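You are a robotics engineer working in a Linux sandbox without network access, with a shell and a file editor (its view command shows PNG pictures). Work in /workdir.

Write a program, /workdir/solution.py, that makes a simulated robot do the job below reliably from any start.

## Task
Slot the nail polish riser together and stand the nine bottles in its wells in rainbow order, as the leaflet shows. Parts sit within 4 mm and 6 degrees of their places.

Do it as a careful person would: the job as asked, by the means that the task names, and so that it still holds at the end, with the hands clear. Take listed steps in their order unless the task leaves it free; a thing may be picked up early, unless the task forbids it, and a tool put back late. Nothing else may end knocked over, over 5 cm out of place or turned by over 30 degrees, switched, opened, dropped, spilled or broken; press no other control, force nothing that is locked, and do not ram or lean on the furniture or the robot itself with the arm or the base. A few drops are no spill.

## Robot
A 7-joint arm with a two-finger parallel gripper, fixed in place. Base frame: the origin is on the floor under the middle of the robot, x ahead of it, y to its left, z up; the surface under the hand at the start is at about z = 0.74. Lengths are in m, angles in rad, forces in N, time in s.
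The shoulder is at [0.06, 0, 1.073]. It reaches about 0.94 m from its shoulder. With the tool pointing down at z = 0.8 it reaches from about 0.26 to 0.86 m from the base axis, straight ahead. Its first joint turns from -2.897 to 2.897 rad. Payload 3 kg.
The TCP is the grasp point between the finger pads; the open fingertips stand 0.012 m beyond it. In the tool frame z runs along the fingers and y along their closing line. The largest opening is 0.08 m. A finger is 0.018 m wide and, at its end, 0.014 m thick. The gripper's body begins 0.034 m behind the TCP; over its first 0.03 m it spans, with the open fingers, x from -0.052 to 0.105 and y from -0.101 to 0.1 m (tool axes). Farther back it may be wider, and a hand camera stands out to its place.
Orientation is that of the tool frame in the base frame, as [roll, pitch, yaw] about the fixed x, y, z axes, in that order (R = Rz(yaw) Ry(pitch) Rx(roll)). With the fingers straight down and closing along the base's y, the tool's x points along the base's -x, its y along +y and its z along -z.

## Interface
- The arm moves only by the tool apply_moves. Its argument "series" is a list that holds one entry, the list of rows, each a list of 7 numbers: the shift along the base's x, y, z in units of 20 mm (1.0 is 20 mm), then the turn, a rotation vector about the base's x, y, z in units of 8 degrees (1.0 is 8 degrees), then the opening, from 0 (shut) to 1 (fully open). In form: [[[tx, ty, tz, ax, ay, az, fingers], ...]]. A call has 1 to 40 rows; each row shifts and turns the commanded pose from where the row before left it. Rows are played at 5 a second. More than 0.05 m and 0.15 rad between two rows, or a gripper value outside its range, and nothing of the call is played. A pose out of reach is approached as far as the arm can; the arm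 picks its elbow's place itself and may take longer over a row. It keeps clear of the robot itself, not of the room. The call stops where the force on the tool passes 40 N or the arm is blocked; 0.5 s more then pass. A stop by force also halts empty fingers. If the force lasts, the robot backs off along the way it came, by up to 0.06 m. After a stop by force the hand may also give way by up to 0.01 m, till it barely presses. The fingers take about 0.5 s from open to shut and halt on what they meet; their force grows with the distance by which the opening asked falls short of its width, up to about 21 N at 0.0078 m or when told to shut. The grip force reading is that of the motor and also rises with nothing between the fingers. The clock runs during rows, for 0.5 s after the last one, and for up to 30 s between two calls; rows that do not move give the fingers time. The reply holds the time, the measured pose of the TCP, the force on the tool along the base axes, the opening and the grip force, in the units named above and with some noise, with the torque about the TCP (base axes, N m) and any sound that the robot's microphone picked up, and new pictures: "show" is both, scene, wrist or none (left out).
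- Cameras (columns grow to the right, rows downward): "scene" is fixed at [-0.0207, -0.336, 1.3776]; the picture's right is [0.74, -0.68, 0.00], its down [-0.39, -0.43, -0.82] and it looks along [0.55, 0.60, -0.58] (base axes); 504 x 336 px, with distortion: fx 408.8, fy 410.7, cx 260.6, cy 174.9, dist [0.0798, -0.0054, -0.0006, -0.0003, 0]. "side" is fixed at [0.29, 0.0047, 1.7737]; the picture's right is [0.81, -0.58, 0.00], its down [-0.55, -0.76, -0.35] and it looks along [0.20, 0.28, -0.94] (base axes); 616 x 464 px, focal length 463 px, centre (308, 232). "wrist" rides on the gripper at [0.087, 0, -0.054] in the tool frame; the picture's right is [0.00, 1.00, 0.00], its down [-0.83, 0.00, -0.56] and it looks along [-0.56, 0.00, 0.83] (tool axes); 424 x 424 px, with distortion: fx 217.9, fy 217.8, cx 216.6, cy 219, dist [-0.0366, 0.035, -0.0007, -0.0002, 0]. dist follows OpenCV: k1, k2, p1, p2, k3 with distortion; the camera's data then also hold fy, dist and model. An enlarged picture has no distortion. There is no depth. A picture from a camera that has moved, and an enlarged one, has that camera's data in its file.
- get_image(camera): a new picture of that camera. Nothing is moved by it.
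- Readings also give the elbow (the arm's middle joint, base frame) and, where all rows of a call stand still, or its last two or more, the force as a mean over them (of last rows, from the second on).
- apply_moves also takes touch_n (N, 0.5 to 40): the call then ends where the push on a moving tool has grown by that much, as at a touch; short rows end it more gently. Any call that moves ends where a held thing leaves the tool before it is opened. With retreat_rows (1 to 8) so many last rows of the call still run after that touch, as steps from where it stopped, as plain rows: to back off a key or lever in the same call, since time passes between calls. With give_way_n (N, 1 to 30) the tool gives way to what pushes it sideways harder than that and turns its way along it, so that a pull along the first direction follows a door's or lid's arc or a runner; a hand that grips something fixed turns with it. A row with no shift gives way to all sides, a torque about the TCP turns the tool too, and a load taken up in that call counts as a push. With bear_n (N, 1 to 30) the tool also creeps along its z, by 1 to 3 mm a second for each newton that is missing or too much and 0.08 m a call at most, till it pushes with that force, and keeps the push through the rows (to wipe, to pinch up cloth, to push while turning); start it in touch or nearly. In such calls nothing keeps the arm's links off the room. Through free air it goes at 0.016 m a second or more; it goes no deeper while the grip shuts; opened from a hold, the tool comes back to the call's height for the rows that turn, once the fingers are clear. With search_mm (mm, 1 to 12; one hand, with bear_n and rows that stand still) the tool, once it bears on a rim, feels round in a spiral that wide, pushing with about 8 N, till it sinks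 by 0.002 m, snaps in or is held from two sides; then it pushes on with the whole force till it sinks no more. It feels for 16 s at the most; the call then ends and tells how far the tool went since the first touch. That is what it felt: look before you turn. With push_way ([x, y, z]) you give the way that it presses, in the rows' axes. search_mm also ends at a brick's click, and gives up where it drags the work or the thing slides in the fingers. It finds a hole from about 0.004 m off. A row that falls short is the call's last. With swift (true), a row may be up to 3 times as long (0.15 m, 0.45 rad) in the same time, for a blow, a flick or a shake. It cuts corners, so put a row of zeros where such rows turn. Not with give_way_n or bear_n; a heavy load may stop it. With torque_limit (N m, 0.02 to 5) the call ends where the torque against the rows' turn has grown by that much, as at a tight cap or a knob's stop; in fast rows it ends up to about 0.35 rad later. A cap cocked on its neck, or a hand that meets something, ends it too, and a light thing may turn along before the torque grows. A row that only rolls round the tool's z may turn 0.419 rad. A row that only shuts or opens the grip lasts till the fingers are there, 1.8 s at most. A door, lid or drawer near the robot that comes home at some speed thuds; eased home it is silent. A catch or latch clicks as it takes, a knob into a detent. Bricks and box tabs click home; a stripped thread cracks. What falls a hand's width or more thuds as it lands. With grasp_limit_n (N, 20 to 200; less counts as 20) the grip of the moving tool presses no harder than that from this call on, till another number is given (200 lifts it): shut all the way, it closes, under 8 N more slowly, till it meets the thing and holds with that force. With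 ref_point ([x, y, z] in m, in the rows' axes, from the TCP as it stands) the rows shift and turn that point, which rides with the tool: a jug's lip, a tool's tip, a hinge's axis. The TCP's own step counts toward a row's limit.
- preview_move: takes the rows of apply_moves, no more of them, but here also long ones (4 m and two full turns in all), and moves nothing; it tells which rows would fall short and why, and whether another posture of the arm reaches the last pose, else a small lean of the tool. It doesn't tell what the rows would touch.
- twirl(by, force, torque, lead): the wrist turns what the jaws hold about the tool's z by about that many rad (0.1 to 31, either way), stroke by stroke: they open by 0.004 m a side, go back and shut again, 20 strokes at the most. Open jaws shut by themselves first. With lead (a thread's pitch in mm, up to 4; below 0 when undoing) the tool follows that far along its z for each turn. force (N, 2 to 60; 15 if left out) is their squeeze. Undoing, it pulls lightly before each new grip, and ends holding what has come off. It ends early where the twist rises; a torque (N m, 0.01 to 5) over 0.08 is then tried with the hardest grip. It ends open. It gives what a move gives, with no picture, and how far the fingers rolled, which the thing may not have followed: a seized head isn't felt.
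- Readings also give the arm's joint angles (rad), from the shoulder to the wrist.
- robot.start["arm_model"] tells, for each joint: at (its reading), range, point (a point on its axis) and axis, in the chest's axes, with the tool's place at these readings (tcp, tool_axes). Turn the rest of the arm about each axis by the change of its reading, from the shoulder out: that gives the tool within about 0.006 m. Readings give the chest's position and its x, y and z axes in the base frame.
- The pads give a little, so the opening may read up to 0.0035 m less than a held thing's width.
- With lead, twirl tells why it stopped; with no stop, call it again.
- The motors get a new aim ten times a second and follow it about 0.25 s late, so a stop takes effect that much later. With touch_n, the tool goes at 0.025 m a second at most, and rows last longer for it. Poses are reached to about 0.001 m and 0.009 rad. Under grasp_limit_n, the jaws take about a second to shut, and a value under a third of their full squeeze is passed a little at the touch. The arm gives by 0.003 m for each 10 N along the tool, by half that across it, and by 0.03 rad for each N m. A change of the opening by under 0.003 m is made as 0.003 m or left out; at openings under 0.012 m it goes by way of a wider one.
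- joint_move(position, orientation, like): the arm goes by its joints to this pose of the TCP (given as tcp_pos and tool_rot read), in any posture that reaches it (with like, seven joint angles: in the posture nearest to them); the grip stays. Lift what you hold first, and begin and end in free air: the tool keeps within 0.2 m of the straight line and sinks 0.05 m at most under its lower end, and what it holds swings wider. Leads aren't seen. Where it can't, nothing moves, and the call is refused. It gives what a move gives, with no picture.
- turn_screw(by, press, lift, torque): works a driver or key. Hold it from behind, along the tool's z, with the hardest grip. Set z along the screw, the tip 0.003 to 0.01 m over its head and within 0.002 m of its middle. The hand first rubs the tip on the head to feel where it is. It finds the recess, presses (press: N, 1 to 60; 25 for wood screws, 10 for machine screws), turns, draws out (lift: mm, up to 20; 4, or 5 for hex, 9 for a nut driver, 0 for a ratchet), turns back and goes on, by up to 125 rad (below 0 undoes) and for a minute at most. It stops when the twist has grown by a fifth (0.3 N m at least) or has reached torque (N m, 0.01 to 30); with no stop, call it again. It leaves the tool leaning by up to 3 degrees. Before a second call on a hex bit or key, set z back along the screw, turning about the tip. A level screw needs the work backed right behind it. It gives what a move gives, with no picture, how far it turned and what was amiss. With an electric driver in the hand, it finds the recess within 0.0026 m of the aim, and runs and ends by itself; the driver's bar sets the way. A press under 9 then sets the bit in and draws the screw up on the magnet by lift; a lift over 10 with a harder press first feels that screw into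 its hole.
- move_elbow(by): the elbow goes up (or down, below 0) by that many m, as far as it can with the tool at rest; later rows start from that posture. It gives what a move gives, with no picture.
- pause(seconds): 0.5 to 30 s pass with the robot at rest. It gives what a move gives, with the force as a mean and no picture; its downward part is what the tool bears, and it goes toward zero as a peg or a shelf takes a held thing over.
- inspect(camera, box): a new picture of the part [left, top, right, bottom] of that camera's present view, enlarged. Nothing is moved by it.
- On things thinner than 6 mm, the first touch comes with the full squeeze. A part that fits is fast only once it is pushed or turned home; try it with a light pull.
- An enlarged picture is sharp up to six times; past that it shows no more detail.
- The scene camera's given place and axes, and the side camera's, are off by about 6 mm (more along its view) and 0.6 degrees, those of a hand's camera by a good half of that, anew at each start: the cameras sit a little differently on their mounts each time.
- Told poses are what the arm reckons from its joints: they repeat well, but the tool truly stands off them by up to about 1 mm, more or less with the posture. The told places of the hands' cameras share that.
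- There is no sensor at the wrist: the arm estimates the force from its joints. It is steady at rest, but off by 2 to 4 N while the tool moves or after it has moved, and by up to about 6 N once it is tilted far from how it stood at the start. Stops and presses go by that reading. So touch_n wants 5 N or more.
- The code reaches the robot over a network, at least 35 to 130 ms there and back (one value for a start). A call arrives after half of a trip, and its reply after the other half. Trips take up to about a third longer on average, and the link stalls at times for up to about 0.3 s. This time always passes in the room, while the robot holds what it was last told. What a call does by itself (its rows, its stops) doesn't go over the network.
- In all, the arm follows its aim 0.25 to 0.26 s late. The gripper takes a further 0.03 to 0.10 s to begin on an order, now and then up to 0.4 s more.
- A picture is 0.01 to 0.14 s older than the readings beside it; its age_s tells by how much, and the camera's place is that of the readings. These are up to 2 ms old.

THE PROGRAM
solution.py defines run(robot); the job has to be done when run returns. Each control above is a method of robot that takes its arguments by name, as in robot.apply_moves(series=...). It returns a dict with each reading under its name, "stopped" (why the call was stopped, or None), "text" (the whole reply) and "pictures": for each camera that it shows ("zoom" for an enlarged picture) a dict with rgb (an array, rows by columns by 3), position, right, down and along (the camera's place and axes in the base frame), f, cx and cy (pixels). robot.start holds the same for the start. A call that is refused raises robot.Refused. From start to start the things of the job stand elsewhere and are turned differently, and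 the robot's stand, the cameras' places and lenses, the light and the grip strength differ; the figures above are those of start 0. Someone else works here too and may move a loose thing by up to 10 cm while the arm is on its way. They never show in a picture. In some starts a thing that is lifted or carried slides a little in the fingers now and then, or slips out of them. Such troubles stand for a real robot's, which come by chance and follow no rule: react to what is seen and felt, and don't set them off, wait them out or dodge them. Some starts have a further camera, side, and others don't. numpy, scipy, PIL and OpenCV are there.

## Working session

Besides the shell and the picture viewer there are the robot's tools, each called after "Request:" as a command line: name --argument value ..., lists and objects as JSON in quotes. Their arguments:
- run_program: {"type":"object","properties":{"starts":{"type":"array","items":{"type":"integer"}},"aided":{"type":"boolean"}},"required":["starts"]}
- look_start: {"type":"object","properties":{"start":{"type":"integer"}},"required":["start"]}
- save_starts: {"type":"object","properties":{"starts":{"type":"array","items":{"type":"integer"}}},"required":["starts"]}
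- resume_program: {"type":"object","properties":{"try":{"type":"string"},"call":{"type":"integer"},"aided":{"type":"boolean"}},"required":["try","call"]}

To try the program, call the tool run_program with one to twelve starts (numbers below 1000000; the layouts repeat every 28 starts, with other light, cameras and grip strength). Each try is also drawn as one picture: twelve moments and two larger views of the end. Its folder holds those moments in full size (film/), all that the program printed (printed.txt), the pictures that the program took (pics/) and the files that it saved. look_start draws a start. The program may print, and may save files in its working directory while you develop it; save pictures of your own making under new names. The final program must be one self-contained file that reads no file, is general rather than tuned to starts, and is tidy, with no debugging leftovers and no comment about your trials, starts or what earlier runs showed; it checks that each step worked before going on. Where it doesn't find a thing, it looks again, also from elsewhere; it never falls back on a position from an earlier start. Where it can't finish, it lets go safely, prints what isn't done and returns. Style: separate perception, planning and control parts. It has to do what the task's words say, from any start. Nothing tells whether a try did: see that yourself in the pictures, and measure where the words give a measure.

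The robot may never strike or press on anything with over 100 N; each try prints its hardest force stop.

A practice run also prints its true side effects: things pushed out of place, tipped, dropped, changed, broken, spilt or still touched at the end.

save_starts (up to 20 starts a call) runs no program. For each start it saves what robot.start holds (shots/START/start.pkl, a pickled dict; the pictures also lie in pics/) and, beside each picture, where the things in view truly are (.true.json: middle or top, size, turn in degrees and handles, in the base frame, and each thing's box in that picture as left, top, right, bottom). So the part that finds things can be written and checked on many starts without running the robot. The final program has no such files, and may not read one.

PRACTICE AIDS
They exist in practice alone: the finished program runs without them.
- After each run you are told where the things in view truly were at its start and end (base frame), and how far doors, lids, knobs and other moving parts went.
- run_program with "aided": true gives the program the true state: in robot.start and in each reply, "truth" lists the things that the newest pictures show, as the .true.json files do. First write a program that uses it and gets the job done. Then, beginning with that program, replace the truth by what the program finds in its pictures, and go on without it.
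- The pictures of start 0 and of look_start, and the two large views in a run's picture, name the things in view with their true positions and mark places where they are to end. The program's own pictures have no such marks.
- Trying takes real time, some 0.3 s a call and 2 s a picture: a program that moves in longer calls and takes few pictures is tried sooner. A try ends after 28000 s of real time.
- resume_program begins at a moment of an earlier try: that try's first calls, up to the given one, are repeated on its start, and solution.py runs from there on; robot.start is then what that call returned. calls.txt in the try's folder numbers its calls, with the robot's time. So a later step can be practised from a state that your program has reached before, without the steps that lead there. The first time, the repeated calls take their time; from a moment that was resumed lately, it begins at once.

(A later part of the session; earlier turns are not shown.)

Request:
run_program --starts '[180,181,182,183,184,185,186,187,188,189,190,191]' --aided false

```text
start 180: the program ran to its end; ended at 612 s after 294 calls; force stops 0; side effects: none; picture: runs/034_start180/film.png
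truly, at the start (base frame, m): riser base middle [0.309, 0.578, 0.756], turned -45.0 degrees; stepped side panel middle [0.557, 0.316, 0.803], turned -45.0 degrees; stepped side panel middle [0.591, 0.282, 0.803], turned -45.0 degrees; riser shelf middle [0.008, 0.661, 0.752], turned 159.0 degrees; riser shelf middle [0.118, 0.784, 0.756], turned -45.0 degrees; riser shelf middle [0.173, 0.838, 0.756], turned -45.0 degrees; polish bottle middle [0.467, 0.405, 0.787], turned -45.0 degrees; polish bottle middle [0.555, 0.405, 0.787], turned -45.0 degrees; polish bottle middle [0.38, 0.405, 0.787], turned -45.0 degrees; polish bottle middle [0.505, 0.352, 0.787], turned -85.0 degrees; polish bottle middle [0.499, 0.474, 0.787], turned 115.0 degrees; polish bottle middle [0.275, 0.294, 0.779], turned -121.0 degrees; polish bottle middle [0.44, 0.453, 0.787], turned 29.0 degrees; polish bottle middle [0.401, 0.362, 0.787], turned -53.0 degrees; polish bottle middle [0.246, 0.35, 0.779], turned 127.0 degrees; panel holder middle [0.581, 0.306, 0.756], turned -45.0 degrees
truly, at the end (base frame, m): riser base middle [0.309, 0.578, 0.756], turned -45.0 degrees; stepped side panel middle [0.235, 0.652, 0.804], turned -45.0 degrees; stepped side panel middle [0.384, 0.504, 0.804], turned -45.0 degrees; riser shelf middle [0.275, 0.542, 0.786], turned 135.0 degrees; riser shelf middle [0.31, 0.578, 0.816], turned -45.0 degrees; riser shelf middle [0.344, 0.613, 0.846], turned 135.0 degrees; polish bottle middle [0.302, 0.654, 0.883], turned 104.0 degrees; polish bottle middle [0.345, 0.612, 0.883], turned -110.0 degrees; polish bottle middle [0.387, 0.57, 0.883], turned -138.0 degrees; polish bottle middle [0.268, 0.621, 0.853], turned -105.0 degrees; polish bottle middle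 [0.31, 0.577, 0.853], turned 162.0 degrees; polish bottle middle [0.353, 0.535, 0.853], turned 27.0 degrees; polish bottle middle [0.233, 0.584, 0.823], turned -77.0 degrees; polish bottle middle [0.276, 0.542, 0.823], turned -65.0 degrees; polish bottle middle [0.319, 0.5, 0.823], turned 103.0 degrees; beige felt board middle [0.367, 0.637, 0.744], turned -45.0 degrees
Setback: the riser stands a little differently
The riser is built and the nine bottles stand in rainbow order.

start 181: the program ran to its end; ended at 577 s after 279 calls; force stops 1, the hardest at 40 N; side effects: none; picture: runs/034_start181/film.png
truly, at the start (base frame, m): riser base middle [0.351, 0.64, 0.756], turned 136.0 degrees; stepped side panel middle [0.557, 0.316, 0.803], turned -45.0 degrees; stepped side panel middle [0.591, 0.282, 0.803], turned -45.0 degrees; riser shelf middle [0.208, 0.596, 0.756], turned -42.0 degrees; riser shelf middle [0.018, 0.614, 0.748], turned 123.0 degrees; riser shelf middle [0.173, 0.838, 0.756], turned -45.0 degrees; polish bottle middle [0.34, 0.465, 0.787], turned 87.0 degrees; polish bottle middle [0.328, 0.375, 0.779], turned 117.0 degrees; polish bottle middle [0.38, 0.405, 0.787], turned -45.0 degrees; polish bottle middle [0.46, 0.405, 0.787], turned 44.0 degrees; polish bottle middle [0.412, 0.451, 0.787], turned -96.0 degrees; polish bottle middle [0.548, 0.429, 0.787], turned 143.0 degrees; polish bottle middle [0.416, 0.359, 0.787], turned -131.0 degrees; polish bottle middle [0.519, 0.348, 0.787], turned -1.0 degrees; polish bottle middle [0.34, 0.262, 0.779], turned -10.0 degrees
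truly, at the end (base frame, m): riser base middle [0.351, 0.64, 0.756], turned 136.0 degrees; stepped side panel middle [0.276, 0.713, 0.804], turned -44.0 degrees; stepped side panel middle [0.427, 0.567, 0.804], turned -44.0 degrees; riser shelf middle [0.352, 0.64, 0.816], turned -44.0 degrees; riser shelf middle [0.318, 0.604, 0.786], turned 136.0 degrees; riser shelf middle [0.386, 0.677, 0.846], turned -44.0 degrees; polish bottle middle [0.341, 0.718, 0.883], turned -10.0 degrees; polish bottle middle [0.386, 0.676, 0.883], turned 55.0 degrees; polish bottle middle [0.429, 0.634, 0.883], turned -136.0 degrees; polish bottle middle [0.309, 0.683, 0.853], turned -10.0 degrees; polish bottle middle [0.352, 0.64, 0.853], turned -113.0 degrees; polish bottle middle [0.395, 0.6, 0.853], turned 135.0 degrees; polish bottle middle [0.274, 0.644, 0.823], turned -168.0 degrees; polish bottle middle [0.318, 0.603, 0.823], turned 13.0 degrees; polish bottle middle [0.362, 0.562, 0.823], turned -151.0 degrees; beige felt board middle [0.367, 0.637, 0.744], turned -45.0 degrees
Setback: shelf 2 lies a little differently
The riser is built and the nine bottles stand in rainbow order.

start 182: the program ran to its end; ended at 958 s after 230 calls; force stops 0; side effects: none; picture: runs/034_start182/film.png
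truly, at the start (base frame, m): riser base middle [0.586, 0.259, 0.756], turned 169.0 degrees; stepped side panel middle [0.567, -0.071, 0.803], turned -90.0 degrees; stepped side panel middle [0.567, -0.119, 0.803], turned -90.0 degrees; riser shelf middle [0.511, 0.57, 0.756], turned -90.0 degrees; riser shelf middle [0.588, 0.57, 0.756], turned -90.0 degrees; riser shelf middle [0.665, 0.57, 0.756], turned -90.0 degrees; polish bottle middle [0.519, -0.008, 0.787], turned 28.0 degrees; polish bottle middle [0.629, -0.006, 0.787], turned -90.0 degrees; polish bottle middle [0.505, 0.118, 0.787], turned -90.0 degrees; polish bottle middle [0.567, -0.006, 0.787], turned -90.0 degrees; polish bottle middle [0.405, 0.052, 0.781], turned 77.0 degrees; polish bottle middle [0.443, 0.053, 0.778], turned 162.0 degrees; polish bottle middle [0.567, 0.118, 0.787], turned -90.0 degrees; polish bottle middle [0.379, 0.177, 0.779], turned -172.0 degrees; polish bottle middle [0.629, 0.056, 0.787], turned -90.0 degrees; panel holder middle [0.577, -0.095, 0.756], turned -90.0 degrees
truly, at the end (base frame, m): riser base middle [0.586, 0.259, 0.756], turned 169.0 degrees; stepped side panel middle [0.689, 0.239, 0.804], turned -11.0 degrees; stepped side panel middle [0.483, 0.279, 0.804], turned -11.0 degrees; riser shelf middle [0.379, 0.633, 0.748], turned -89.0 degrees; riser shelf middle [0.588, 0.57, 0.756], turned -90.0 degrees; riser shelf middle [0.665, 0.57, 0.756], turned -90.0 degrees; polish bottle middle [0.519, -0.008, 0.787], turned 28.0 degrees; polish bottle middle [0.629, -0.006, 0.787], turned -90.0 degrees; polish bottle middle [0.505, 0.118, 0.787], turned -90.0 degrees; polish bottle middle [0.567, -0.006, 0.787], turned -90.0 degrees; polish bottle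 middle [0.405, 0.052, 0.781], turned 77.0 degrees; polish bottle middle [0.443, 0.053, 0.778], turned 162.0 degrees; polish bottle middle [0.567, 0.118, 0.787], turned -90.0 degrees; polish bottle middle [0.379, 0.177, 0.779], turned -172.0 degrees; polish bottle middle [0.629, 0.056, 0.787], turned -90.0 degrees; red t-shirt middle [0.602, 0.864, 0.784], its own corners (two of the hem, then the upper outer ends) [[0.61, 0.77, 0.743], [0.584, 0.874, 0.742], [0.731, 0.783, 0.752], [0.543, 0.795, 0.741]], the middle of its top edge [0.634, 0.974, 0.745], 12% lying open
Setback: the riser is no longer where it was
Stopped: it isn't getting any further. Not in place: left panel, right panel, bottom shelf, middle shelf, top shelf, red, orange, yellow, green, teal, blue, purple, pink, black.

start 183: the program ran to its end; ended at 507 s after 264 calls; force stops 0; side effects: none; picture: runs/034_start183/film.png
truly, at the start (base frame, m): riser base middle [0.542, 0.278, 0.756], turned -9.0 degrees; stepped side panel middle [0.567, -0.071, 0.803], turned -90.0 degrees; stepped side panel middle [0.567, -0.119, 0.803], turned -90.0 degrees; riser shelf middle [0.425, 0.534, 0.753], turned 29.0 degrees; riser shelf middle [0.588, 0.57, 0.756], turned -90.0 degrees; riser shelf middle [0.665, 0.57, 0.756], turned -90.0 degrees; polish bottle middle [0.509, 0.128, 0.787], turned 160.0 degrees; polish bottle middle [0.614, -0.022, 0.787], turned -17.0 degrees; polish bottle middle [0.519, 0.028, 0.787], turned 98.0 degrees; polish bottle middle [0.57, 0.047, 0.787], turned 93.0 degrees; polish bottle middle [0.629, 0.118, 0.787], turned -90.0 degrees; polish bottle middle [0.378, 0.111, 0.779], turned 65.0 degrees; polish bottle middle [0.567, 0.118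, 0.787], turned -90.0 degrees; polish bottle middle [0.393, 0.021, 0.779], turned -48.0 degrees; polish bottle middle [0.628, 0.043, 0.787], turned 4.0 degrees; panel holder middle [0.577, -0.095, 0.756], turned -90.0 degrees
truly, at the end (base frame, m): riser base middle [0.542, 0.278, 0.756], turned -9.0 degrees; stepped side panel middle [0.646, 0.26, 0.804], turned -9.0 degrees; stepped side panel middle [0.439, 0.295, 0.804], turned -9.0 degrees; riser shelf middle [0.535, 0.228, 0.786], turned 171.0 degrees; riser shelf middle [0.543, 0.277, 0.816], turned -9.0 degrees; riser shelf middle [0.55, 0.327, 0.846], turned 170.0 degrees; polish bottle middle [0.492, 0.337, 0.883], turned 137.0 degrees; polish bottle middle [0.551, 0.327, 0.883], turned -53.0 degrees; polish bottle middle [0.61, 0.317, 0.883], turned 86.0 degrees; polish bottle middle [0.484, 0.286, 0.853], turned 125.0 degrees; polish bottle middle [0.544, 0.276, 0.853], turned -50.0 degrees; polish bottle middle [0.603, 0.266, 0.853], turned -5.0 degrees; polish bottle middle [0.476, 0.237, 0.823], turned -65.0 degrees; polish bottle middle [0.534, 0.227, 0.823], turned -135.0 degrees; polish bottle middle [0.595, 0.217, 0.823], turned 52.0 degrees; beige felt board middle [0.66, 0.29, 0.744], turned -90.0 degrees
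The riser is built and the nine bottles stand in rainbow order.

start 184: the program ran to its end; ended at 502 s after 264 calls; force stops 0; side effects: none; picture: runs/034_start184/film.png
truly, at the start (base frame, m): riser base middle [0.541, 0.255, 0.756], turned -6.0 degrees; stepped side panel middle [0.567, -0.121, 0.803], turned -90.0 degrees; stepped side panel middle [0.567, -0.169, 0.803], turned -90.0 degrees; riser shelf middle [0.442, 0.59, 0.753], turned 117.0 degrees; riser shelf middle [0.588, 0.52, 0.756], turned -90.0 degrees; riser shelf middle [0.665, 0.52, 0.756], turned -90.0 degrees; polish bottle middle [0.399, 0.092, 0.779], turned 160.0 degrees; polish bottle middle [0.502, 0.053, 0.787], turned -1.0 degrees; polish bottle middle [0.619, 0.016, 0.787], turned 113.0 degrees; polish bottle middle [0.535, -0.068, 0.787], turned 161.0 degrees; polish bottle middle [0.629, 0.068, 0.787], turned -90.0 degrees; polish bottle middle [0.361, 0.028, 0.779], turned 79.0 degrees; polish bottle middle [0.431, 0.03, 0.779], turned -10.0 degrees; polish bottle middle [0.619, -0.072, 0.787], turned 101.0 degrees; polish bottle middle [0.567, 0.07, 0.787], turned 44.0 degrees; panel holder middle [0.577, -0.145, 0.756], turned -90.0 degrees
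truly, at the end (base frame, m): riser base middle [0.541, 0.255, 0.756], turned -6.0 degrees; stepped side panel middle [0.646, 0.244, 0.804], turned -6.0 degrees; stepped side panel middle [0.437, 0.267, 0.804], turned -6.0 degrees; riser shelf middle [0.542, 0.256, 0.816], turned 174.0 degrees; riser shelf middle [0.536, 0.206, 0.786], turned 174.0 degrees; riser shelf middle [0.547, 0.306, 0.846], turned -6.0 degrees; polish bottle middle [0.487, 0.312, 0.883], turned 140.0 degrees; polish bottle middle [0.548, 0.306, 0.883], turned -14.0 degrees; polish bottle middle [0.607, 0.299, 0.883], turned 105.0 degrees; polish bottle middle [0.483, 0.263, 0.853], turned -153.0 degrees; polish bottle middle [0.543, 0.256, 0.853], turned -43.0 degrees; polish bottle middle [0.602, 0.249, 0.853], turned 24.0 degrees; polish bottle middle [0.475, 0.213, 0.823], turned -126.0 degrees; polish bottle middle [0.536, 0.207, 0.823], turned 176.0 degrees; polish bottle middle [0.596, 0.201, 0.823], turned 105.0 degrees; beige felt board middle [0.66, 0.24, 0.744], turned -90.0 degrees
The riser is built and the nine bottles stand in rainbow order.

start 185: the program ran to its end; ended at 555 s after 273 calls; force stops 0; side effects: none; picture: runs/034_start185/film.png
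truly, at the start (base frame, m): riser base middle [0.584, -0.376, 0.756], turned 133.0 degrees; stepped side panel middle [0.245, -0.557, 0.803], turned -135.0 degrees; stepped side panel middle [0.211, -0.591, 0.803], turned -135.0 degrees; riser shelf middle [0.562, -0.008, 0.748], turned -151.0 degrees; riser shelf middle [0.713, -0.119, 0.756], turned -135.0 degrees; riser shelf middle [0.815, -0.172, 0.756], turned 31.0 degrees; polish bottle middle [0.294, -0.501, 0.787], turned -154.0 degrees; polish bottle middle [0.41, -0.469, 0.787], turned -125.0 degrees; polish bottle middle [0.307, -0.407, 0.787], turned -13.0 degrees; polish bottle middle [0.21, -0.284, 0.779], turned -142.0 degrees; polish bottle middle [0.301, -0.281, 0.779], turned -134.0 degrees; polish bottle middle [0.234, -0.348, 0.779], turned 64.0 degrees; polish bottle middle [0.394, -0.324, 0.787], turned 124.0 degrees; polish bottle middle [0.207, -0.404, 0.755], turned -135.0 degrees; polish bottle middle [0.378, -0.511, 0.787], turned -135.0 degrees; panel holder middle [0.235, -0.581, 0.756], turned -135.0 degrees
truly, at the end (base frame, m): riser base middle [0.584, -0.376, 0.756], turned 133.0 degrees; stepped side panel middle [0.513, -0.3, 0.804], turned -47.0 degrees; stepped side panel middle [0.657, -0.452, 0.804], turned -47.0 degrees; riser shelf middle [0.621, -0.342, 0.846], turned 133.0 degrees; riser shelf middle [0.549, -0.41, 0.786], turned 133.0 degrees; riser shelf middle [0.585, -0.376, 0.816], turned -47.0 degrees; polish bottle middle [0.58, -0.299, 0.883], turned -142.0 degrees; polish bottle middle [0.622, -0.342, 0.883], turned -63.0 degrees; polish bottle middle [0.663, -0.386, 0.883], turned -7.0 degrees; polish bottle middle [0.544, -0.333, 0.853], turned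 119.0 degrees; polish bottle middle [0.585, -0.376, 0.853], turned 163.0 degrees; polish bottle middle [0.626, -0.42, 0.853], turned 43.0 degrees; polish bottle middle [0.509, -0.367, 0.823], turned 145.0 degrees; polish bottle middle [0.549, -0.411, 0.823], turned -155.0 degrees; polish bottle middle [0.591, -0.453, 0.823], turned -37.0 degrees; beige felt board middle [0.566, -0.368, 0.744], turned -135.0 degrees
The riser is built and the nine bottles stand in rainbow order.

start 186: the program ran to its end; ended at 593 s after 310 calls; force stops 0; side effects: none; picture: runs/034_start186/film.png
truly, at the start (base frame, m): riser base middle [0.585, -0.108, 0.756], turned 98.0 degrees; stepped side panel middle [0.351, -0.451, 0.803], turned -135.0 degrees; stepped side panel middle [0.317, -0.485, 0.803], turned -135.0 degrees; riser shelf middle [0.76, 0.137, 0.754], turned 1.0 degrees; riser shelf middle [0.873, 0.013, 0.756], turned -142.0 degrees; riser shelf middle [0.933, -0.045, 0.756], turned -138.0 degrees; polish bottle middle [0.371, -0.2, 0.779], turned 124.0 degrees; polish bottle middle [0.441, -0.449, 0.787], turned -135.0 degrees; polish bottle middle [0.4, -0.408, 0.787], turned 152.0 degrees; polish bottle middle [0.403, -0.241, 0.779], turned -138.0 degrees; polish bottle middle [0.506, -0.337, 0.787], turned -149.0 degrees; polish bottle middle [0.308, -0.244, 0.779], turned 66.0 degrees; polish bottle middle [0.472, -0.305, 0.787], turned 48.0 degrees; polish bottle middle [0.393, -0.332, 0.787], turned -89.0 degrees; polish bottle middle [0.458, -0.371, 0.787], turned 58.0 degrees
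truly, at the end (base frame, m): riser base middle [0.587, -0.108, 0.756], turned 99.0 degrees; stepped side panel middle [0.603, -0.212, 0.804], turned -81.0 degrees; stepped side panel middle [0.571, -0.004, 0.804], turned -81.0 degrees; riser shelf middle [0.538, -0.116, 0.786], turned 98.0 degrees; riser shelf middle [0.588, -0.108, 0.816], turned 99.0 degrees; riser shelf middle [0.637, -0.101, 0.846], turned -82.0 degrees; polish bottle middle [0.628, -0.042, 0.883], turned 71.0 degrees; polish bottle middle [0.636, -0.102, 0.883], turned -171.0 degrees; polish bottle middle [0.646, -0.161, 0.883], turned 115.0 degrees; polish bottle middle [0.579, -0.05, 0.853], turned -160.0 degrees; polish bottle middle [0.588, -0.109, 0.853], turned -77.0 degrees; polish bottle middle [0.596, -0.168, 0.853], turned -38.0 degrees; polish bottle middle [0.529, -0.057, 0.823], turned 29.0 degrees; polish bottle middle [0.539, -0.116, 0.823], turned -56.0 degrees; polish bottle middle [0.547, -0.176, 0.823], turned 90.0 degrees; beige felt board middle [0.672, -0.262, 0.744], turned -135.0 degrees
Setback: shelf 3 has swung in the fingers
The riser is built and the nine bottles stand in rainbow order.

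start 187: the program ran to its end; ended at 564 s after 279 calls; force stops 0; side effects: none; picture: runs/034_start187/film.png
truly, at the start (base frame, m): riser base middle [0.554, 0.305, 0.756], turned 24.0 degrees; stepped side panel middle [0.617, -0.071, 0.803], turned -90.0 degrees; stepped side panel middle [0.617, -0.119, 0.803], turned -90.0 degrees; riser shelf middle [0.503, 0.575, 0.753], turned -71.0 degrees; riser shelf middle [0.638, 0.57, 0.756], turned -90.0 degrees; riser shelf middle [0.715, 0.57, 0.756], turned -90.0 degrees; polish bottle middle [0.623, 0.07, 0.787], turned 174.0 degrees; polish bottle middle [0.46, 0.092, 0.779], turned -70.0 degrees; polish bottle middle [0.555, 0.118, 0.787], turned -90.0 degrees; polish bottle middle [0.549, -0.019, 0.787], turned -42.0 degrees; polish bottle middle [0.546, 0.04, 0.787], turned -10.0 degrees; polish bottle middle [0.673, 0.002, 0.787], turned -71.0 degrees; polish bottle middle [0.623, 0.141, 0.787], turned -65.0 degrees; polish bottle middle [0.385, 0.096, 0.779], turned 51.0 degrees; polish bottle middle [0.679, 0.056, 0.787], turned -90.0 degrees; panel holder middle [0.627, -0.095, 0.756], turned -90.0 degrees
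truly, at the end (base frame, m): riser base middle [0.554, 0.305, 0.756], turned 24.0 degrees; stepped side panel middle [0.65, 0.349, 0.804], turned 25.0 degrees; stepped side panel middle [0.459, 0.262, 0.804], turned 24.0 degrees; riser shelf middle [0.575, 0.26, 0.786], turned -156.0 degrees; riser shelf middle [0.554, 0.306, 0.816], turned -155.0 degrees; riser shelf middle [0.534, 0.351, 0.846], turned -156.0 degrees; polish bottle middle [0.48, 0.327, 0.883], turned -168.0 degrees; polish bottle middle [0.535, 0.351, 0.883], turned -57.0 degrees; polish bottle middle [0.59, 0.375, 0.883], turned -77.0 degrees; polish bottle middle [0.5, 0.281, 0.853], turned 31.0 degrees; polish bottle middle [0.555, 0.307, 0.853], turned 100.0 degrees; polish bottle middle [0.609, 0.331, 0.853], turned -2.0 degrees; polish bottle middle [0.52, 0.236, 0.823], turned -9.0 degrees; polish bottle middle [0.575, 0.26, 0.823], turned -44.0 degrees; polish bottle middle [0.628, 0.285, 0.823], turned 19.0 degrees; beige felt board middle [0.71, 0.29, 0.744], turned -90.0 degrees
Setback: stopped in row 4: the held thing left the tool; the commanded pose is now the measured one
The riser is built and the nine bottles stand in rainbow order.

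start 188: the program ran to its end; ended at 523 s after 291 calls; force stops 0; side effects: none; picture: runs/034_start188/film.png
truly, at the start (base frame, m): riser base middle [0.303, 0.658, 0.756], turned -153.0 degrees; stepped side panel middle [0.522, 0.351, 0.803], turned -45.0 degrees; stepped side panel middle [0.556, 0.317, 0.803], turned -45.0 degrees; riser shelf middle [0.029, 0.764, 0.756], turned -45.0 degrees; riser shelf middle [-0.032, 0.591, 0.748], turned 105.0 degrees; riser shelf middle [0.195, 0.837, 0.756], turned -154.0 degrees; polish bottle middle [0.419, 0.371, 0.787], turned -152.0 degrees; polish bottle middle [0.52, 0.441, 0.787], turned -45.0 degrees; polish bottle middle [0.249, 0.326, 0.779], turned 163.0 degrees; polish bottle middle [0.476, 0.397, 0.787], turned -45.0 degrees; polish bottle middle [0.371, 0.488, 0.787], turned 48.0 degrees; polish bottle middle [0.329, 0.354, 0.779], turned 163.0 degrees; polish bottle middle [0.394, 0.441, 0.787], turned 112.0 degrees; polish bottle middle [0.248, 0.411, 0.779], turned -141.0 degrees; polish bottle middle [0.476, 0.484, 0.787], turned -45.0 degrees
truly, at the end (base frame, m): riser base middle [0.303, 0.658, 0.756], turned -154.0 degrees; stepped side panel middle [0.209, 0.611, 0.804], turned 27.0 degrees; stepped side panel middle [0.398, 0.704, 0.804], turned 26.0 degrees; riser shelf middle [0.304, 0.657, 0.816], turned 26.0 degrees; riser shelf middle [0.326, 0.613, 0.786], turned -153.0 degrees; riser shelf middle [0.282, 0.702, 0.846], turned -154.0 degrees; polish bottle middle [0.229, 0.675, 0.883], turned -165.0 degrees; polish bottle middle [0.282, 0.701, 0.883], turned 0.0 degrees; polish bottle middle [0.336, 0.728, 0.883], turned 92.0 degrees; polish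 bottle middle [0.251, 0.63, 0.853], turned -13.0 degrees; polish bottle middle [0.304, 0.657, 0.853], turned 82.0 degrees; polish bottle middle [0.358, 0.683, 0.853], turned 98.0 degrees; polish bottle middle [0.274, 0.586, 0.823], turned 135.0 degrees; polish bottle middle [0.326, 0.613, 0.823], turned -68.0 degrees; polish bottle middle [0.381, 0.64, 0.823], turned 11.0 degrees; beige felt board middle [0.332, 0.672, 0.744], turned -45.0 degrees
The riser is built and the nine bottles stand in rainbow order.

start 189: the program ran to its end; ended at 519 s after 268 calls; force stops 0; side effects: none; picture: runs/034_start189/film.png
truly, at the start (base frame, m): riser base middle [0.677, 0.271, 0.756], turned -164.0 degrees; stepped side panel middle [0.567, -0.071, 0.803], turned -90.0 degrees; stepped side panel middle [0.567, -0.119, 0.803], turned -90.0 degrees; riser shelf middle [0.418, 0.494, 0.753], turned 147.0 degrees; riser shelf middle [0.588, 0.57, 0.756], turned -90.0 degrees; riser shelf middle [0.693, 0.54, 0.756], turned 81.0 degrees; polish bottle middle [0.634, 0.045, 0.787], turned 62.0 degrees; polish bottle middle [0.552, -0.007, 0.787], turned 12.0 degrees; polish bottle middle [0.495, 0.074, 0.787], turned 110.0 degrees; polish bottle middle [0.573, 0.045, 0.787], turned 45.0 degrees; polish bottle middle [0.588, 0.111, 0.787], turned -124.0 degrees; polish bottle middle [0.382, 0.166, 0.779], turned -117.0 degrees; polish bottle middle [0.387, 0.086, 0.779], turned 140.0 degrees; polish bottle middle [0.505, -0.006, 0.787], turned -90.0 degrees; polish bottle middle [0.438, 0.02, 0.779], turned -120.0 degrees; panel holder middle [0.577, -0.095, 0.756], turned -90.0 degrees
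truly, at the end (base frame, m): riser base middle [0.677, 0.271, 0.756], turned -164.0 degrees; stepped side panel middle [0.576, 0.243, 0.804], turned 16.0 degrees; stepped side panel middle [0.778, 0.3, 0.804], turned 16.0 degrees; riser shelf middle [0.691, 0.224, 0.786], turned -164.0 degrees; riser shelf middle [0.678, 0.272, 0.816], turned -164.0 degrees; riser shelf middle [0.664, 0.32, 0.846], turned -164.0 degrees; polish bottle middle [0.607, 0.304, 0.883], turned 58.0 degrees; polish bottle middle [0.664, 0.321, 0.883], turned 29.0 degrees; polish bottle middle [0.723, 0.336, 0.883], turned 133.0 degrees; polish bottle middle [0.621, 0.257, 0.853], turned 117.0 degrees; polish bottle middle [0.678, 0.273, 0.853], turned -44.0 degrees; polish bottle middle [0.736, 0.288, 0.853], turned -171.0 degrees; polish bottle middle [0.633, 0.207, 0.823], turned 22.0 degrees; polish bottle middle [0.691, 0.224, 0.823], turned 1.0 degrees; polish bottle middle [0.75, 0.24, 0.823], turned -154.0 degrees; beige felt board middle [0.66, 0.29, 0.744], turned -90.0 degrees
The riser is built and the nine bottles stand in rainbow order.

start 190: the program ran to its end; ended at 616 s after 282 calls; force stops 0; side effects: none; picture: runs/034_start190/film.png
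truly, at the start (base frame, m): riser base middle [0.577, 0.19, 0.756], turned -90.0 degrees; stepped side panel middle [0.567, -0.171, 0.803], turned -90.0 degrees; stepped side panel middle [0.567, -0.219, 0.803], turned -90.0 degrees; riser shelf middle [0.423, 0.388, 0.753], turned -163.0 degrees; riser shelf middle [0.588, 0.47, 0.756], turned -90.0 degrees; riser shelf middle [0.665, 0.47, 0.756], turned -90.0 degrees; polish bottle middle [0.352, 0.037, 0.779], turned 115.0 degrees; polish bottle middle [0.61, -0.03, 0.787], turned -50.0 degrees; polish bottle middle [0.441, 0.08, 0.779], turned -126.0 degrees; polish bottle middle [0.567, -0.106, 0.787], turned -90.0 degrees; polish bottle middle [0.618, 0.026, 0.787], turned 25.0 degrees; polish bottle middle [0.531, -0.043, 0.787], turned 155.0 degrees; polish bottle middle [0.428, 0.01, 0.755], turned -87.0 degrees; polish bottle middle [0.505, -0.106, 0.787], turned -90.0 degrees; polish bottle middle [0.388, -0.088, 0.779], turned 157.0 degrees; panel holder middle [0.577, -0.195, 0.756], turned -90.0 degrees
truly, at the end (base frame, m): riser base middle [0.577, 0.19, 0.756], turned -90.0 degrees; stepped side panel middle [0.578, 0.295, 0.804], turned -90.0 degrees; stepped side panel middle [0.578, 0.085, 0.804], turned -90.0 degrees; riser shelf middle [0.628, 0.19, 0.846], turned 90.0 degrees; riser shelf middle [0.578, 0.191, 0.816], turned -90.0 degrees; riser shelf middle [0.528, 0.19, 0.786], turned -90.0 degrees; polish bottle middle [0.627, 0.25, 0.883], turned 18.0 degrees; polish bottle middle [0.628, 0.19, 0.883], turned -154.0 degrees; polish bottle middle [0.628, 0.13, 0.883], turned 163.0 degrees; polish bottle middle [0.579, 0.25, 0.853], turned -109.0 degrees; polish bottle middle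 [0.578, 0.191, 0.853], turned -51.0 degrees; polish bottle middle [0.579, 0.13, 0.853], turned 157.0 degrees; polish bottle middle [0.528, 0.25, 0.823], turned 154.0 degrees; polish bottle middle [0.529, 0.19, 0.823], turned -94.0 degrees; polish bottle middle [0.529, 0.13, 0.823], turned 49.0 degrees; beige felt board middle [0.66, 0.19, 0.744], turned -90.0 degrees
The riser is built and the nine bottles stand in rainbow order.

start 191: the program ran to its end; ended at 588 s after 286 calls; force stops 0; side effects: none; picture: runs/034_start191/film.png
truly, at the start (base frame, m): riser base middle [0.412, 0.597, 0.756], turned 48.0 degrees; stepped side panel middle [0.628, 0.315, 0.803], turned -45.0 degrees; stepped side panel middle [0.662, 0.281, 0.803], turned -45.0 degrees; riser shelf middle [0.112, 0.637, 0.753], turned -157.0 degrees; riser shelf middle [0.19, 0.783, 0.756], turned -45.0 degrees; riser shelf middle [0.244, 0.838, 0.756], turned -45.0 degrees; polish bottle middle [0.358, 0.284, 0.779], turned -8.0 degrees; polish bottle middle [0.557, 0.318, 0.787], turned 62.0 degrees; polish bottle middle [0.45, 0.405, 0.787], turned -45.0 degrees; polish bottle middle [0.634, 0.397, 0.787], turned -16.0 degrees; polish bottle middle [0.538, 0.493, 0.787], turned -45.0 degrees; polish bottle middle [0.494, 0.361, 0.787], turned -45.0 degrees; polish bottle middle [0.411, 0.353, 0.779], turned 111.0 degrees; polish bottle middle [0.352, 0.381, 0.779], turned 104.0 degrees; polish bottle middle [0.566, 0.43, 0.787], turned 27.0 degrees; panel holder middle [0.652, 0.305, 0.756], turned -45.0 degrees
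truly, at the end (base frame, m): riser base middle [0.412, 0.596, 0.756], turned 48.0 degrees; stepped side panel middle [0.342, 0.518, 0.804], turned 48.0 degrees; stepped side panel middle [0.483, 0.674, 0.804], turned 48.0 degrees; riser shelf middle [0.413, 0.596, 0.816], turned 48.0 degrees; riser shelf middle [0.449, 0.562, 0.786], turned -132.0 degrees; riser shelf middle [0.375, 0.629, 0.846], turned -132.0 degrees; polish bottle middle [0.335, 0.585, 0.883], turned 2.0 degrees; polish bottle middle [0.376, 0.629, 0.883], turned 82.0 degrees; polish bottle middle [0.416, 0.673, 0.883], turned -39.0 degrees; polish bottle middle [0.374, 0.552, 0.853], turned 31.0 degrees; polish bottle middle [0.413, 0.597, 0.853], turned 35.0 degrees; polish bottle middle [0.454, 0.64, 0.853], turned -78.0 degrees; polish bottle middle [0.409, 0.517, 0.823], turned 178.0 degrees; polish bottle middle [0.45, 0.563, 0.823], turned 179.0 degrees; polish bottle middle [0.49, 0.607, 0.823], turned 112.0 degrees; beige felt board middle [0.438, 0.636, 0.744], turned -45.0 degrees
Setback: stopped in row 10: the force on the tool changed by as much as was asked; the commanded pose now lies on the row's line, as far along as the tool got
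Setback: shelf 2 lies a little differently
The riser is built and the nine bottles stand in rainbow order.
```

View /workdir/runs/034_start182/film.png

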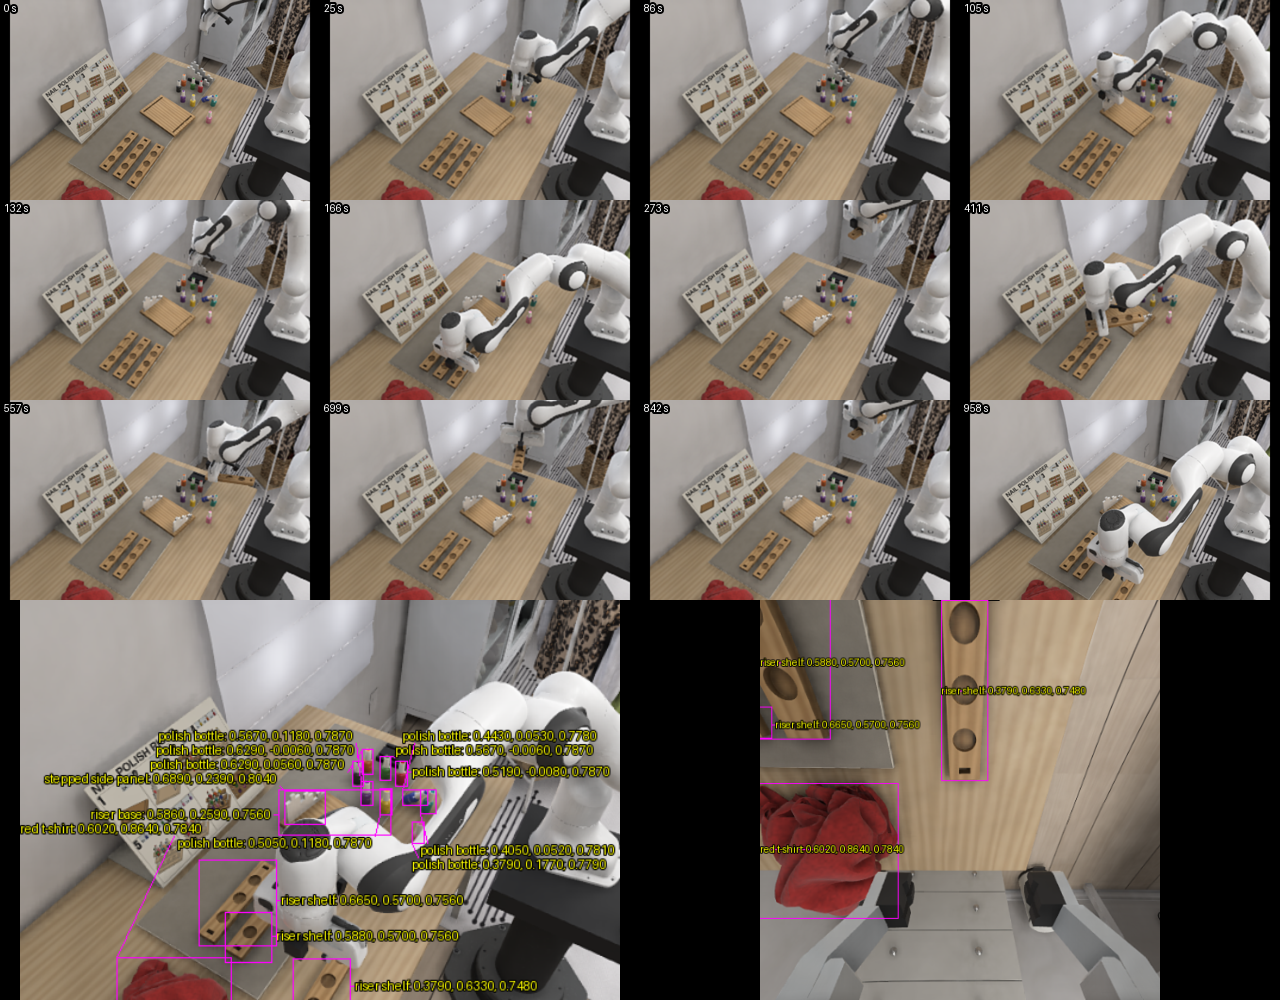

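Request:
save_starts --starts '[180,181,182,186,191]'

```text
shots/180: start.pkl, pics/000_scene.true.json, pics/000_wrist.true.json, pics/000_side.true.json
shots/181: start.pkl, pics/000_scene.true.json, pics/000_wrist.true.json, pics/000_side.true.json
shots/182: start.pkl, pics/000_scene.true.json, pics/000_wrist.true.json, pics/000_side.true.json
shots/186: start.pkl, pics/000_scene.true.json, pics/000_wrist.true.json, pics/000_side.true.json
shots/191: start.pkl, pics/000_scene.true.json, pics/000_wrist.true.json, pics/000_side.true.json
```

```bash
cd /workdir; (timeout 570 python dev/replay.py 034_start181 181 > /tmp/r181.txt 2>&1 &) ; timeout 560 python dev/replay.py 034_start182 182 52 2>&1 | tail -1; grep -v "^  File\|^    " runs/034_start182/trace.txt | cut -c1-220
```

```text
  16    33   riser True m 0.96 n 1150 [ 4.4  0.1 -3.2  0.2 -0.4 -0.1] 
  16    33 find -> missing []
  20    53   riser True m 0.93 n 873 [ 0.2 -0.1  0.  -0.   0.  -0. ] 
  20    53 find -> missing []
  20    53 surveyed; mount [-3.  -0.5  6.1 -0.4  0.3  0.2] real 26s
  20    53 PICK panel 2 -> right panel cost 0.4 at [ 0.567 -0.072  0.803] tilt 0 pick [-0.  0.  0.] put [79.  0. -0.] open 16 real 45s
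  22    86   measure panel 2 True m 0.87 n 182 [ 0.2  0.2 -0.6  0.2 -0.  -0.1] 
  24    91   measure panel 2 True m 0.84 n 145 [ 0.  -0.4  0.6 -0.1 -0.1 -0. ] 
  26    94 PUT panel 2 -> right panel
  28    98   hold True m 0.86 n 112 [-0.2 -0.4 -0.2  0.1 -0.1 -0. ] 
  28    98   riser True m 0.99 n 53 [ 0.1 -0.3  0.  -0.   0.   0. ] 
  30   101   hold True m 0.90 n 113 [-0.  -0.2 -0.  -0.   0.   0.2] 
  30   101   riser True m 0.98 n 47 [ 0.1  0.2  0.1  0.  -0.   0. ] 
  33   105   hold True m 0.90 n 113 [ 0.  -0.1 -0.   0.  -0.   0.1] 
  33   105   PRESS 7 height 0.1 [ 0.3  0.3  0.   0.   0.1 -0. ]
  36   108   riser True m 0.99 n 58 [-0.  -0.1  0.   0.   0.   0. ] 
  36   108   measure panel 2 True m 0.85 n 182 [-0.   0.7  0.   0.3 -0.   0.1] 
  40   115   riser True m 0.81 n 712 [ 0. -0.  0. -0. -0. -0.] 
  40   115 INSPECTED 2 views; base tilt 0.4  | right panel [ 0.   0.3 -0.5 -0.4  0.4  0.1] 1
  40   115 PICK panel 1 -> left panel cost 0.1 at [ 0.567 -0.12   0.802] tilt 1 pick [-0. -0. -1.] put [79. -0. -0.] open 24 real 51s
  42   124   measure panel 1 True m 0.86 n 212 [ 0.2 -0.1 -0.3  0.2  0.2 -0. ] 
  44   129   measure panel 1 True m 0.86 n 149 [ 0.  -0.3  0.5 -0.3 -0.1 -0.1] 
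  46   132 PUT panel 1 -> left panel
  48   136   hold True m 0.89 n 116 [-0.4 -0.5 -0.1  0.1  0.3 -0. ] 
  48   136   riser True m 0.99 n 53 [-0.  -0.1 -0.  -0.   0.1 -0. ] 
  50   140   hold True m 0.88 n 116 [ 0.  -0.1 -0.   0.  -0.   0.1] 
  50   140   riser True m 0.88 n 46 [-0.3 -0.2 -0.  -0.   0.  -0.1] 
  53   143   hold True m 0.91 n 116 [ 0.  -0.1 -0.   0.   0.   0.1] 
  53   143   PRESS 7 height 1.2 [ 0.1 -0.6  1.  -0.2  0.1 -0.1]
  56   146   riser True m 0.97 n 59 [ 0.4  0.1 -0.  -0.  -0.   0.1] 
  56   146   measure panel 1 True m 0.85 n 182 [ 0.1 -0.2  0.2 -0.1  0.1  0. ] 
  60   153   riser True m 0.77 n 967 [ 0.  0. -0. -0. -0. -0.] 
  60   153 INSPECTED 2 views; base tilt 0.2  | left panel [-0.5 -0.5  0.  -0.2  0.2  0.1] | right panel [ 0.1  0.7 -0.2 -0.1 -0.1  0.1] 2
  60   153 PICK shelf 3 -> bottom shelf cost 2.1 at [0.511 0.571 0.755] tilt 0 pick [90. -0.  0.] put [-11.  -0.   0.] open 58 real 62s
  62   166   measure shelf 3 True m 0.96 n 137 [ 1.1 -0.1  0.5  0.  -0.1 -0.1] 
  64   171   measure shelf 3 True m 0.96 n 121 [-0.2  0.1  0.3  0.1 -0.  -0.1] 
  66   174 PUT shelf 3 -> bottom shelf
  68   179   hold True m 0.94 n 114 [ 0.1 -0.6 -0.3  0.2  0.   0.1] 
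  68   179   riser False m 0.47 n 44 [0. 0. 0. 0. 0. 0.] 
  68   179 SETBACK the riser is no longer where it was
  72   188   measure shelf 1 False m 0.37 n 337 [ 0.  0.  0. -0.  0.  0.] 
  72   188   measure shelf 2 False m 0.33 n 369 [ 0. -0. -0.  0. -0.  0.] 
  72   188   measure yellow False m 0.42 n 279 [ 0.  0.  0. -0. -0.  0.] 
  72   188   measure blue False m 0.46 n 225 [ 0. -0.  0. -0. -0.  0.] 
  72   188   measure purple False m 0.40 n 281 [ 0.  0.  0.  0.  0. -0.] 
  72   188   measure pink False m 0.49 n 276 [-0.  0.  0.  0.  0.  0.] 
  72   188   measure black False m 0.41 n 276 [-0. -0.  0.  0.  0. -0.] 
  72   188 find -> missing ['base', 'shelf 2', 'yellow', 'blue', 'purple', 'pink', 'black']
  74   222   measure shelf 1 False m 0.25 n 140 [-0. -0.  0.  0.  0.  0.] 
  84   238   measure red False m 0.42 n 484 [ 0.  0. -0. -0. -0. -0.] 
  84   238   measure orange False m 0.40 n 552 [-0.  0.  0.  0.  0. -0.] 
  84   238   measure green False m 0.37 n 524 [-0.  0.  0. -0.  0.  0.] 
  84   238   measure teal False m 0.20 n 520 [-0.  0.  0.  0.  0. -0.] 
  84   238 find -> missing ['base', 'shelf 2', 'red', 'orange', 'yellow', 'green', 'teal', 'blue', 'purple', 'pink', 'black']
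  94   286   measure shelf 1 False m 0.69 n 210 [ 0.  0.  0. -0.  0.  0.] 
  94   286 find -> missing ['base', 'shelf 1', 'shelf 2', 'red', 'orange', 'yellow', 'green', 'teal', 'blue', 'purple', 'pink', 'black']
 104   334 find -> missing ['base', 'shelf 1', 'shelf 2', 'red', 'orange', 'green', 'teal', 'purple', 'pink', 'black']
 106   369   measure blue False m 0.13 n 138 [ 0.  0. -0.  0. -0. -0.] 
 110   377   measure yellow False m 0.41 n 276 [-0.  0.  0.  0. -0. -0.] 
 110   377 find -> missing ['base', 'shelf 2', 'orange', 'yellow', 'green', 'teal', 'blue', 'purple', 'pink', 'black']
 112   411   measure shelf 1 False m 0.25 n 210 [ 0.  0.  0.  0.  0. -0.] 
 114   414 Traceback (most recent call last):
RuntimeError: replay ends at call 115 picture 52

 114   414 END real 445s cpu 447s mem 252
```

```bash
cd /workdir; cat > /tmp/mont.py <<'E'
import cv2,glob,numpy as np,sys
run,a,b=sys.argv[1],int(sys.argv[2]),int(sys.argv[3]); S=int(sys.argv[4]) if len(sys.argv)>4 else 380
fs=sorted(glob.glob(f'/workdir/runs/{run}/pics/*_zoom.png'))[a:b]
ims=[]
for i,f in enumerate(fs):
    im=cv2.resize(cv2.imread(f),(S,S)); cv2.putText(im,'%d:'%(a+i)+f.split('/')[-1][:3],(5,20),0,0.7,(0,255,255),2); ims.append(im)
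while len(ims)%4: ims.append(ims[0]*0)
cv2.imwrite('/tmp/mont.png',np.vstack([np.hstack(ims[i:i+4]) for i in range(0,len(ims),4)]))
E
python /tmp/mont.py 034_start182 22 38
```

```text
(no output)
```

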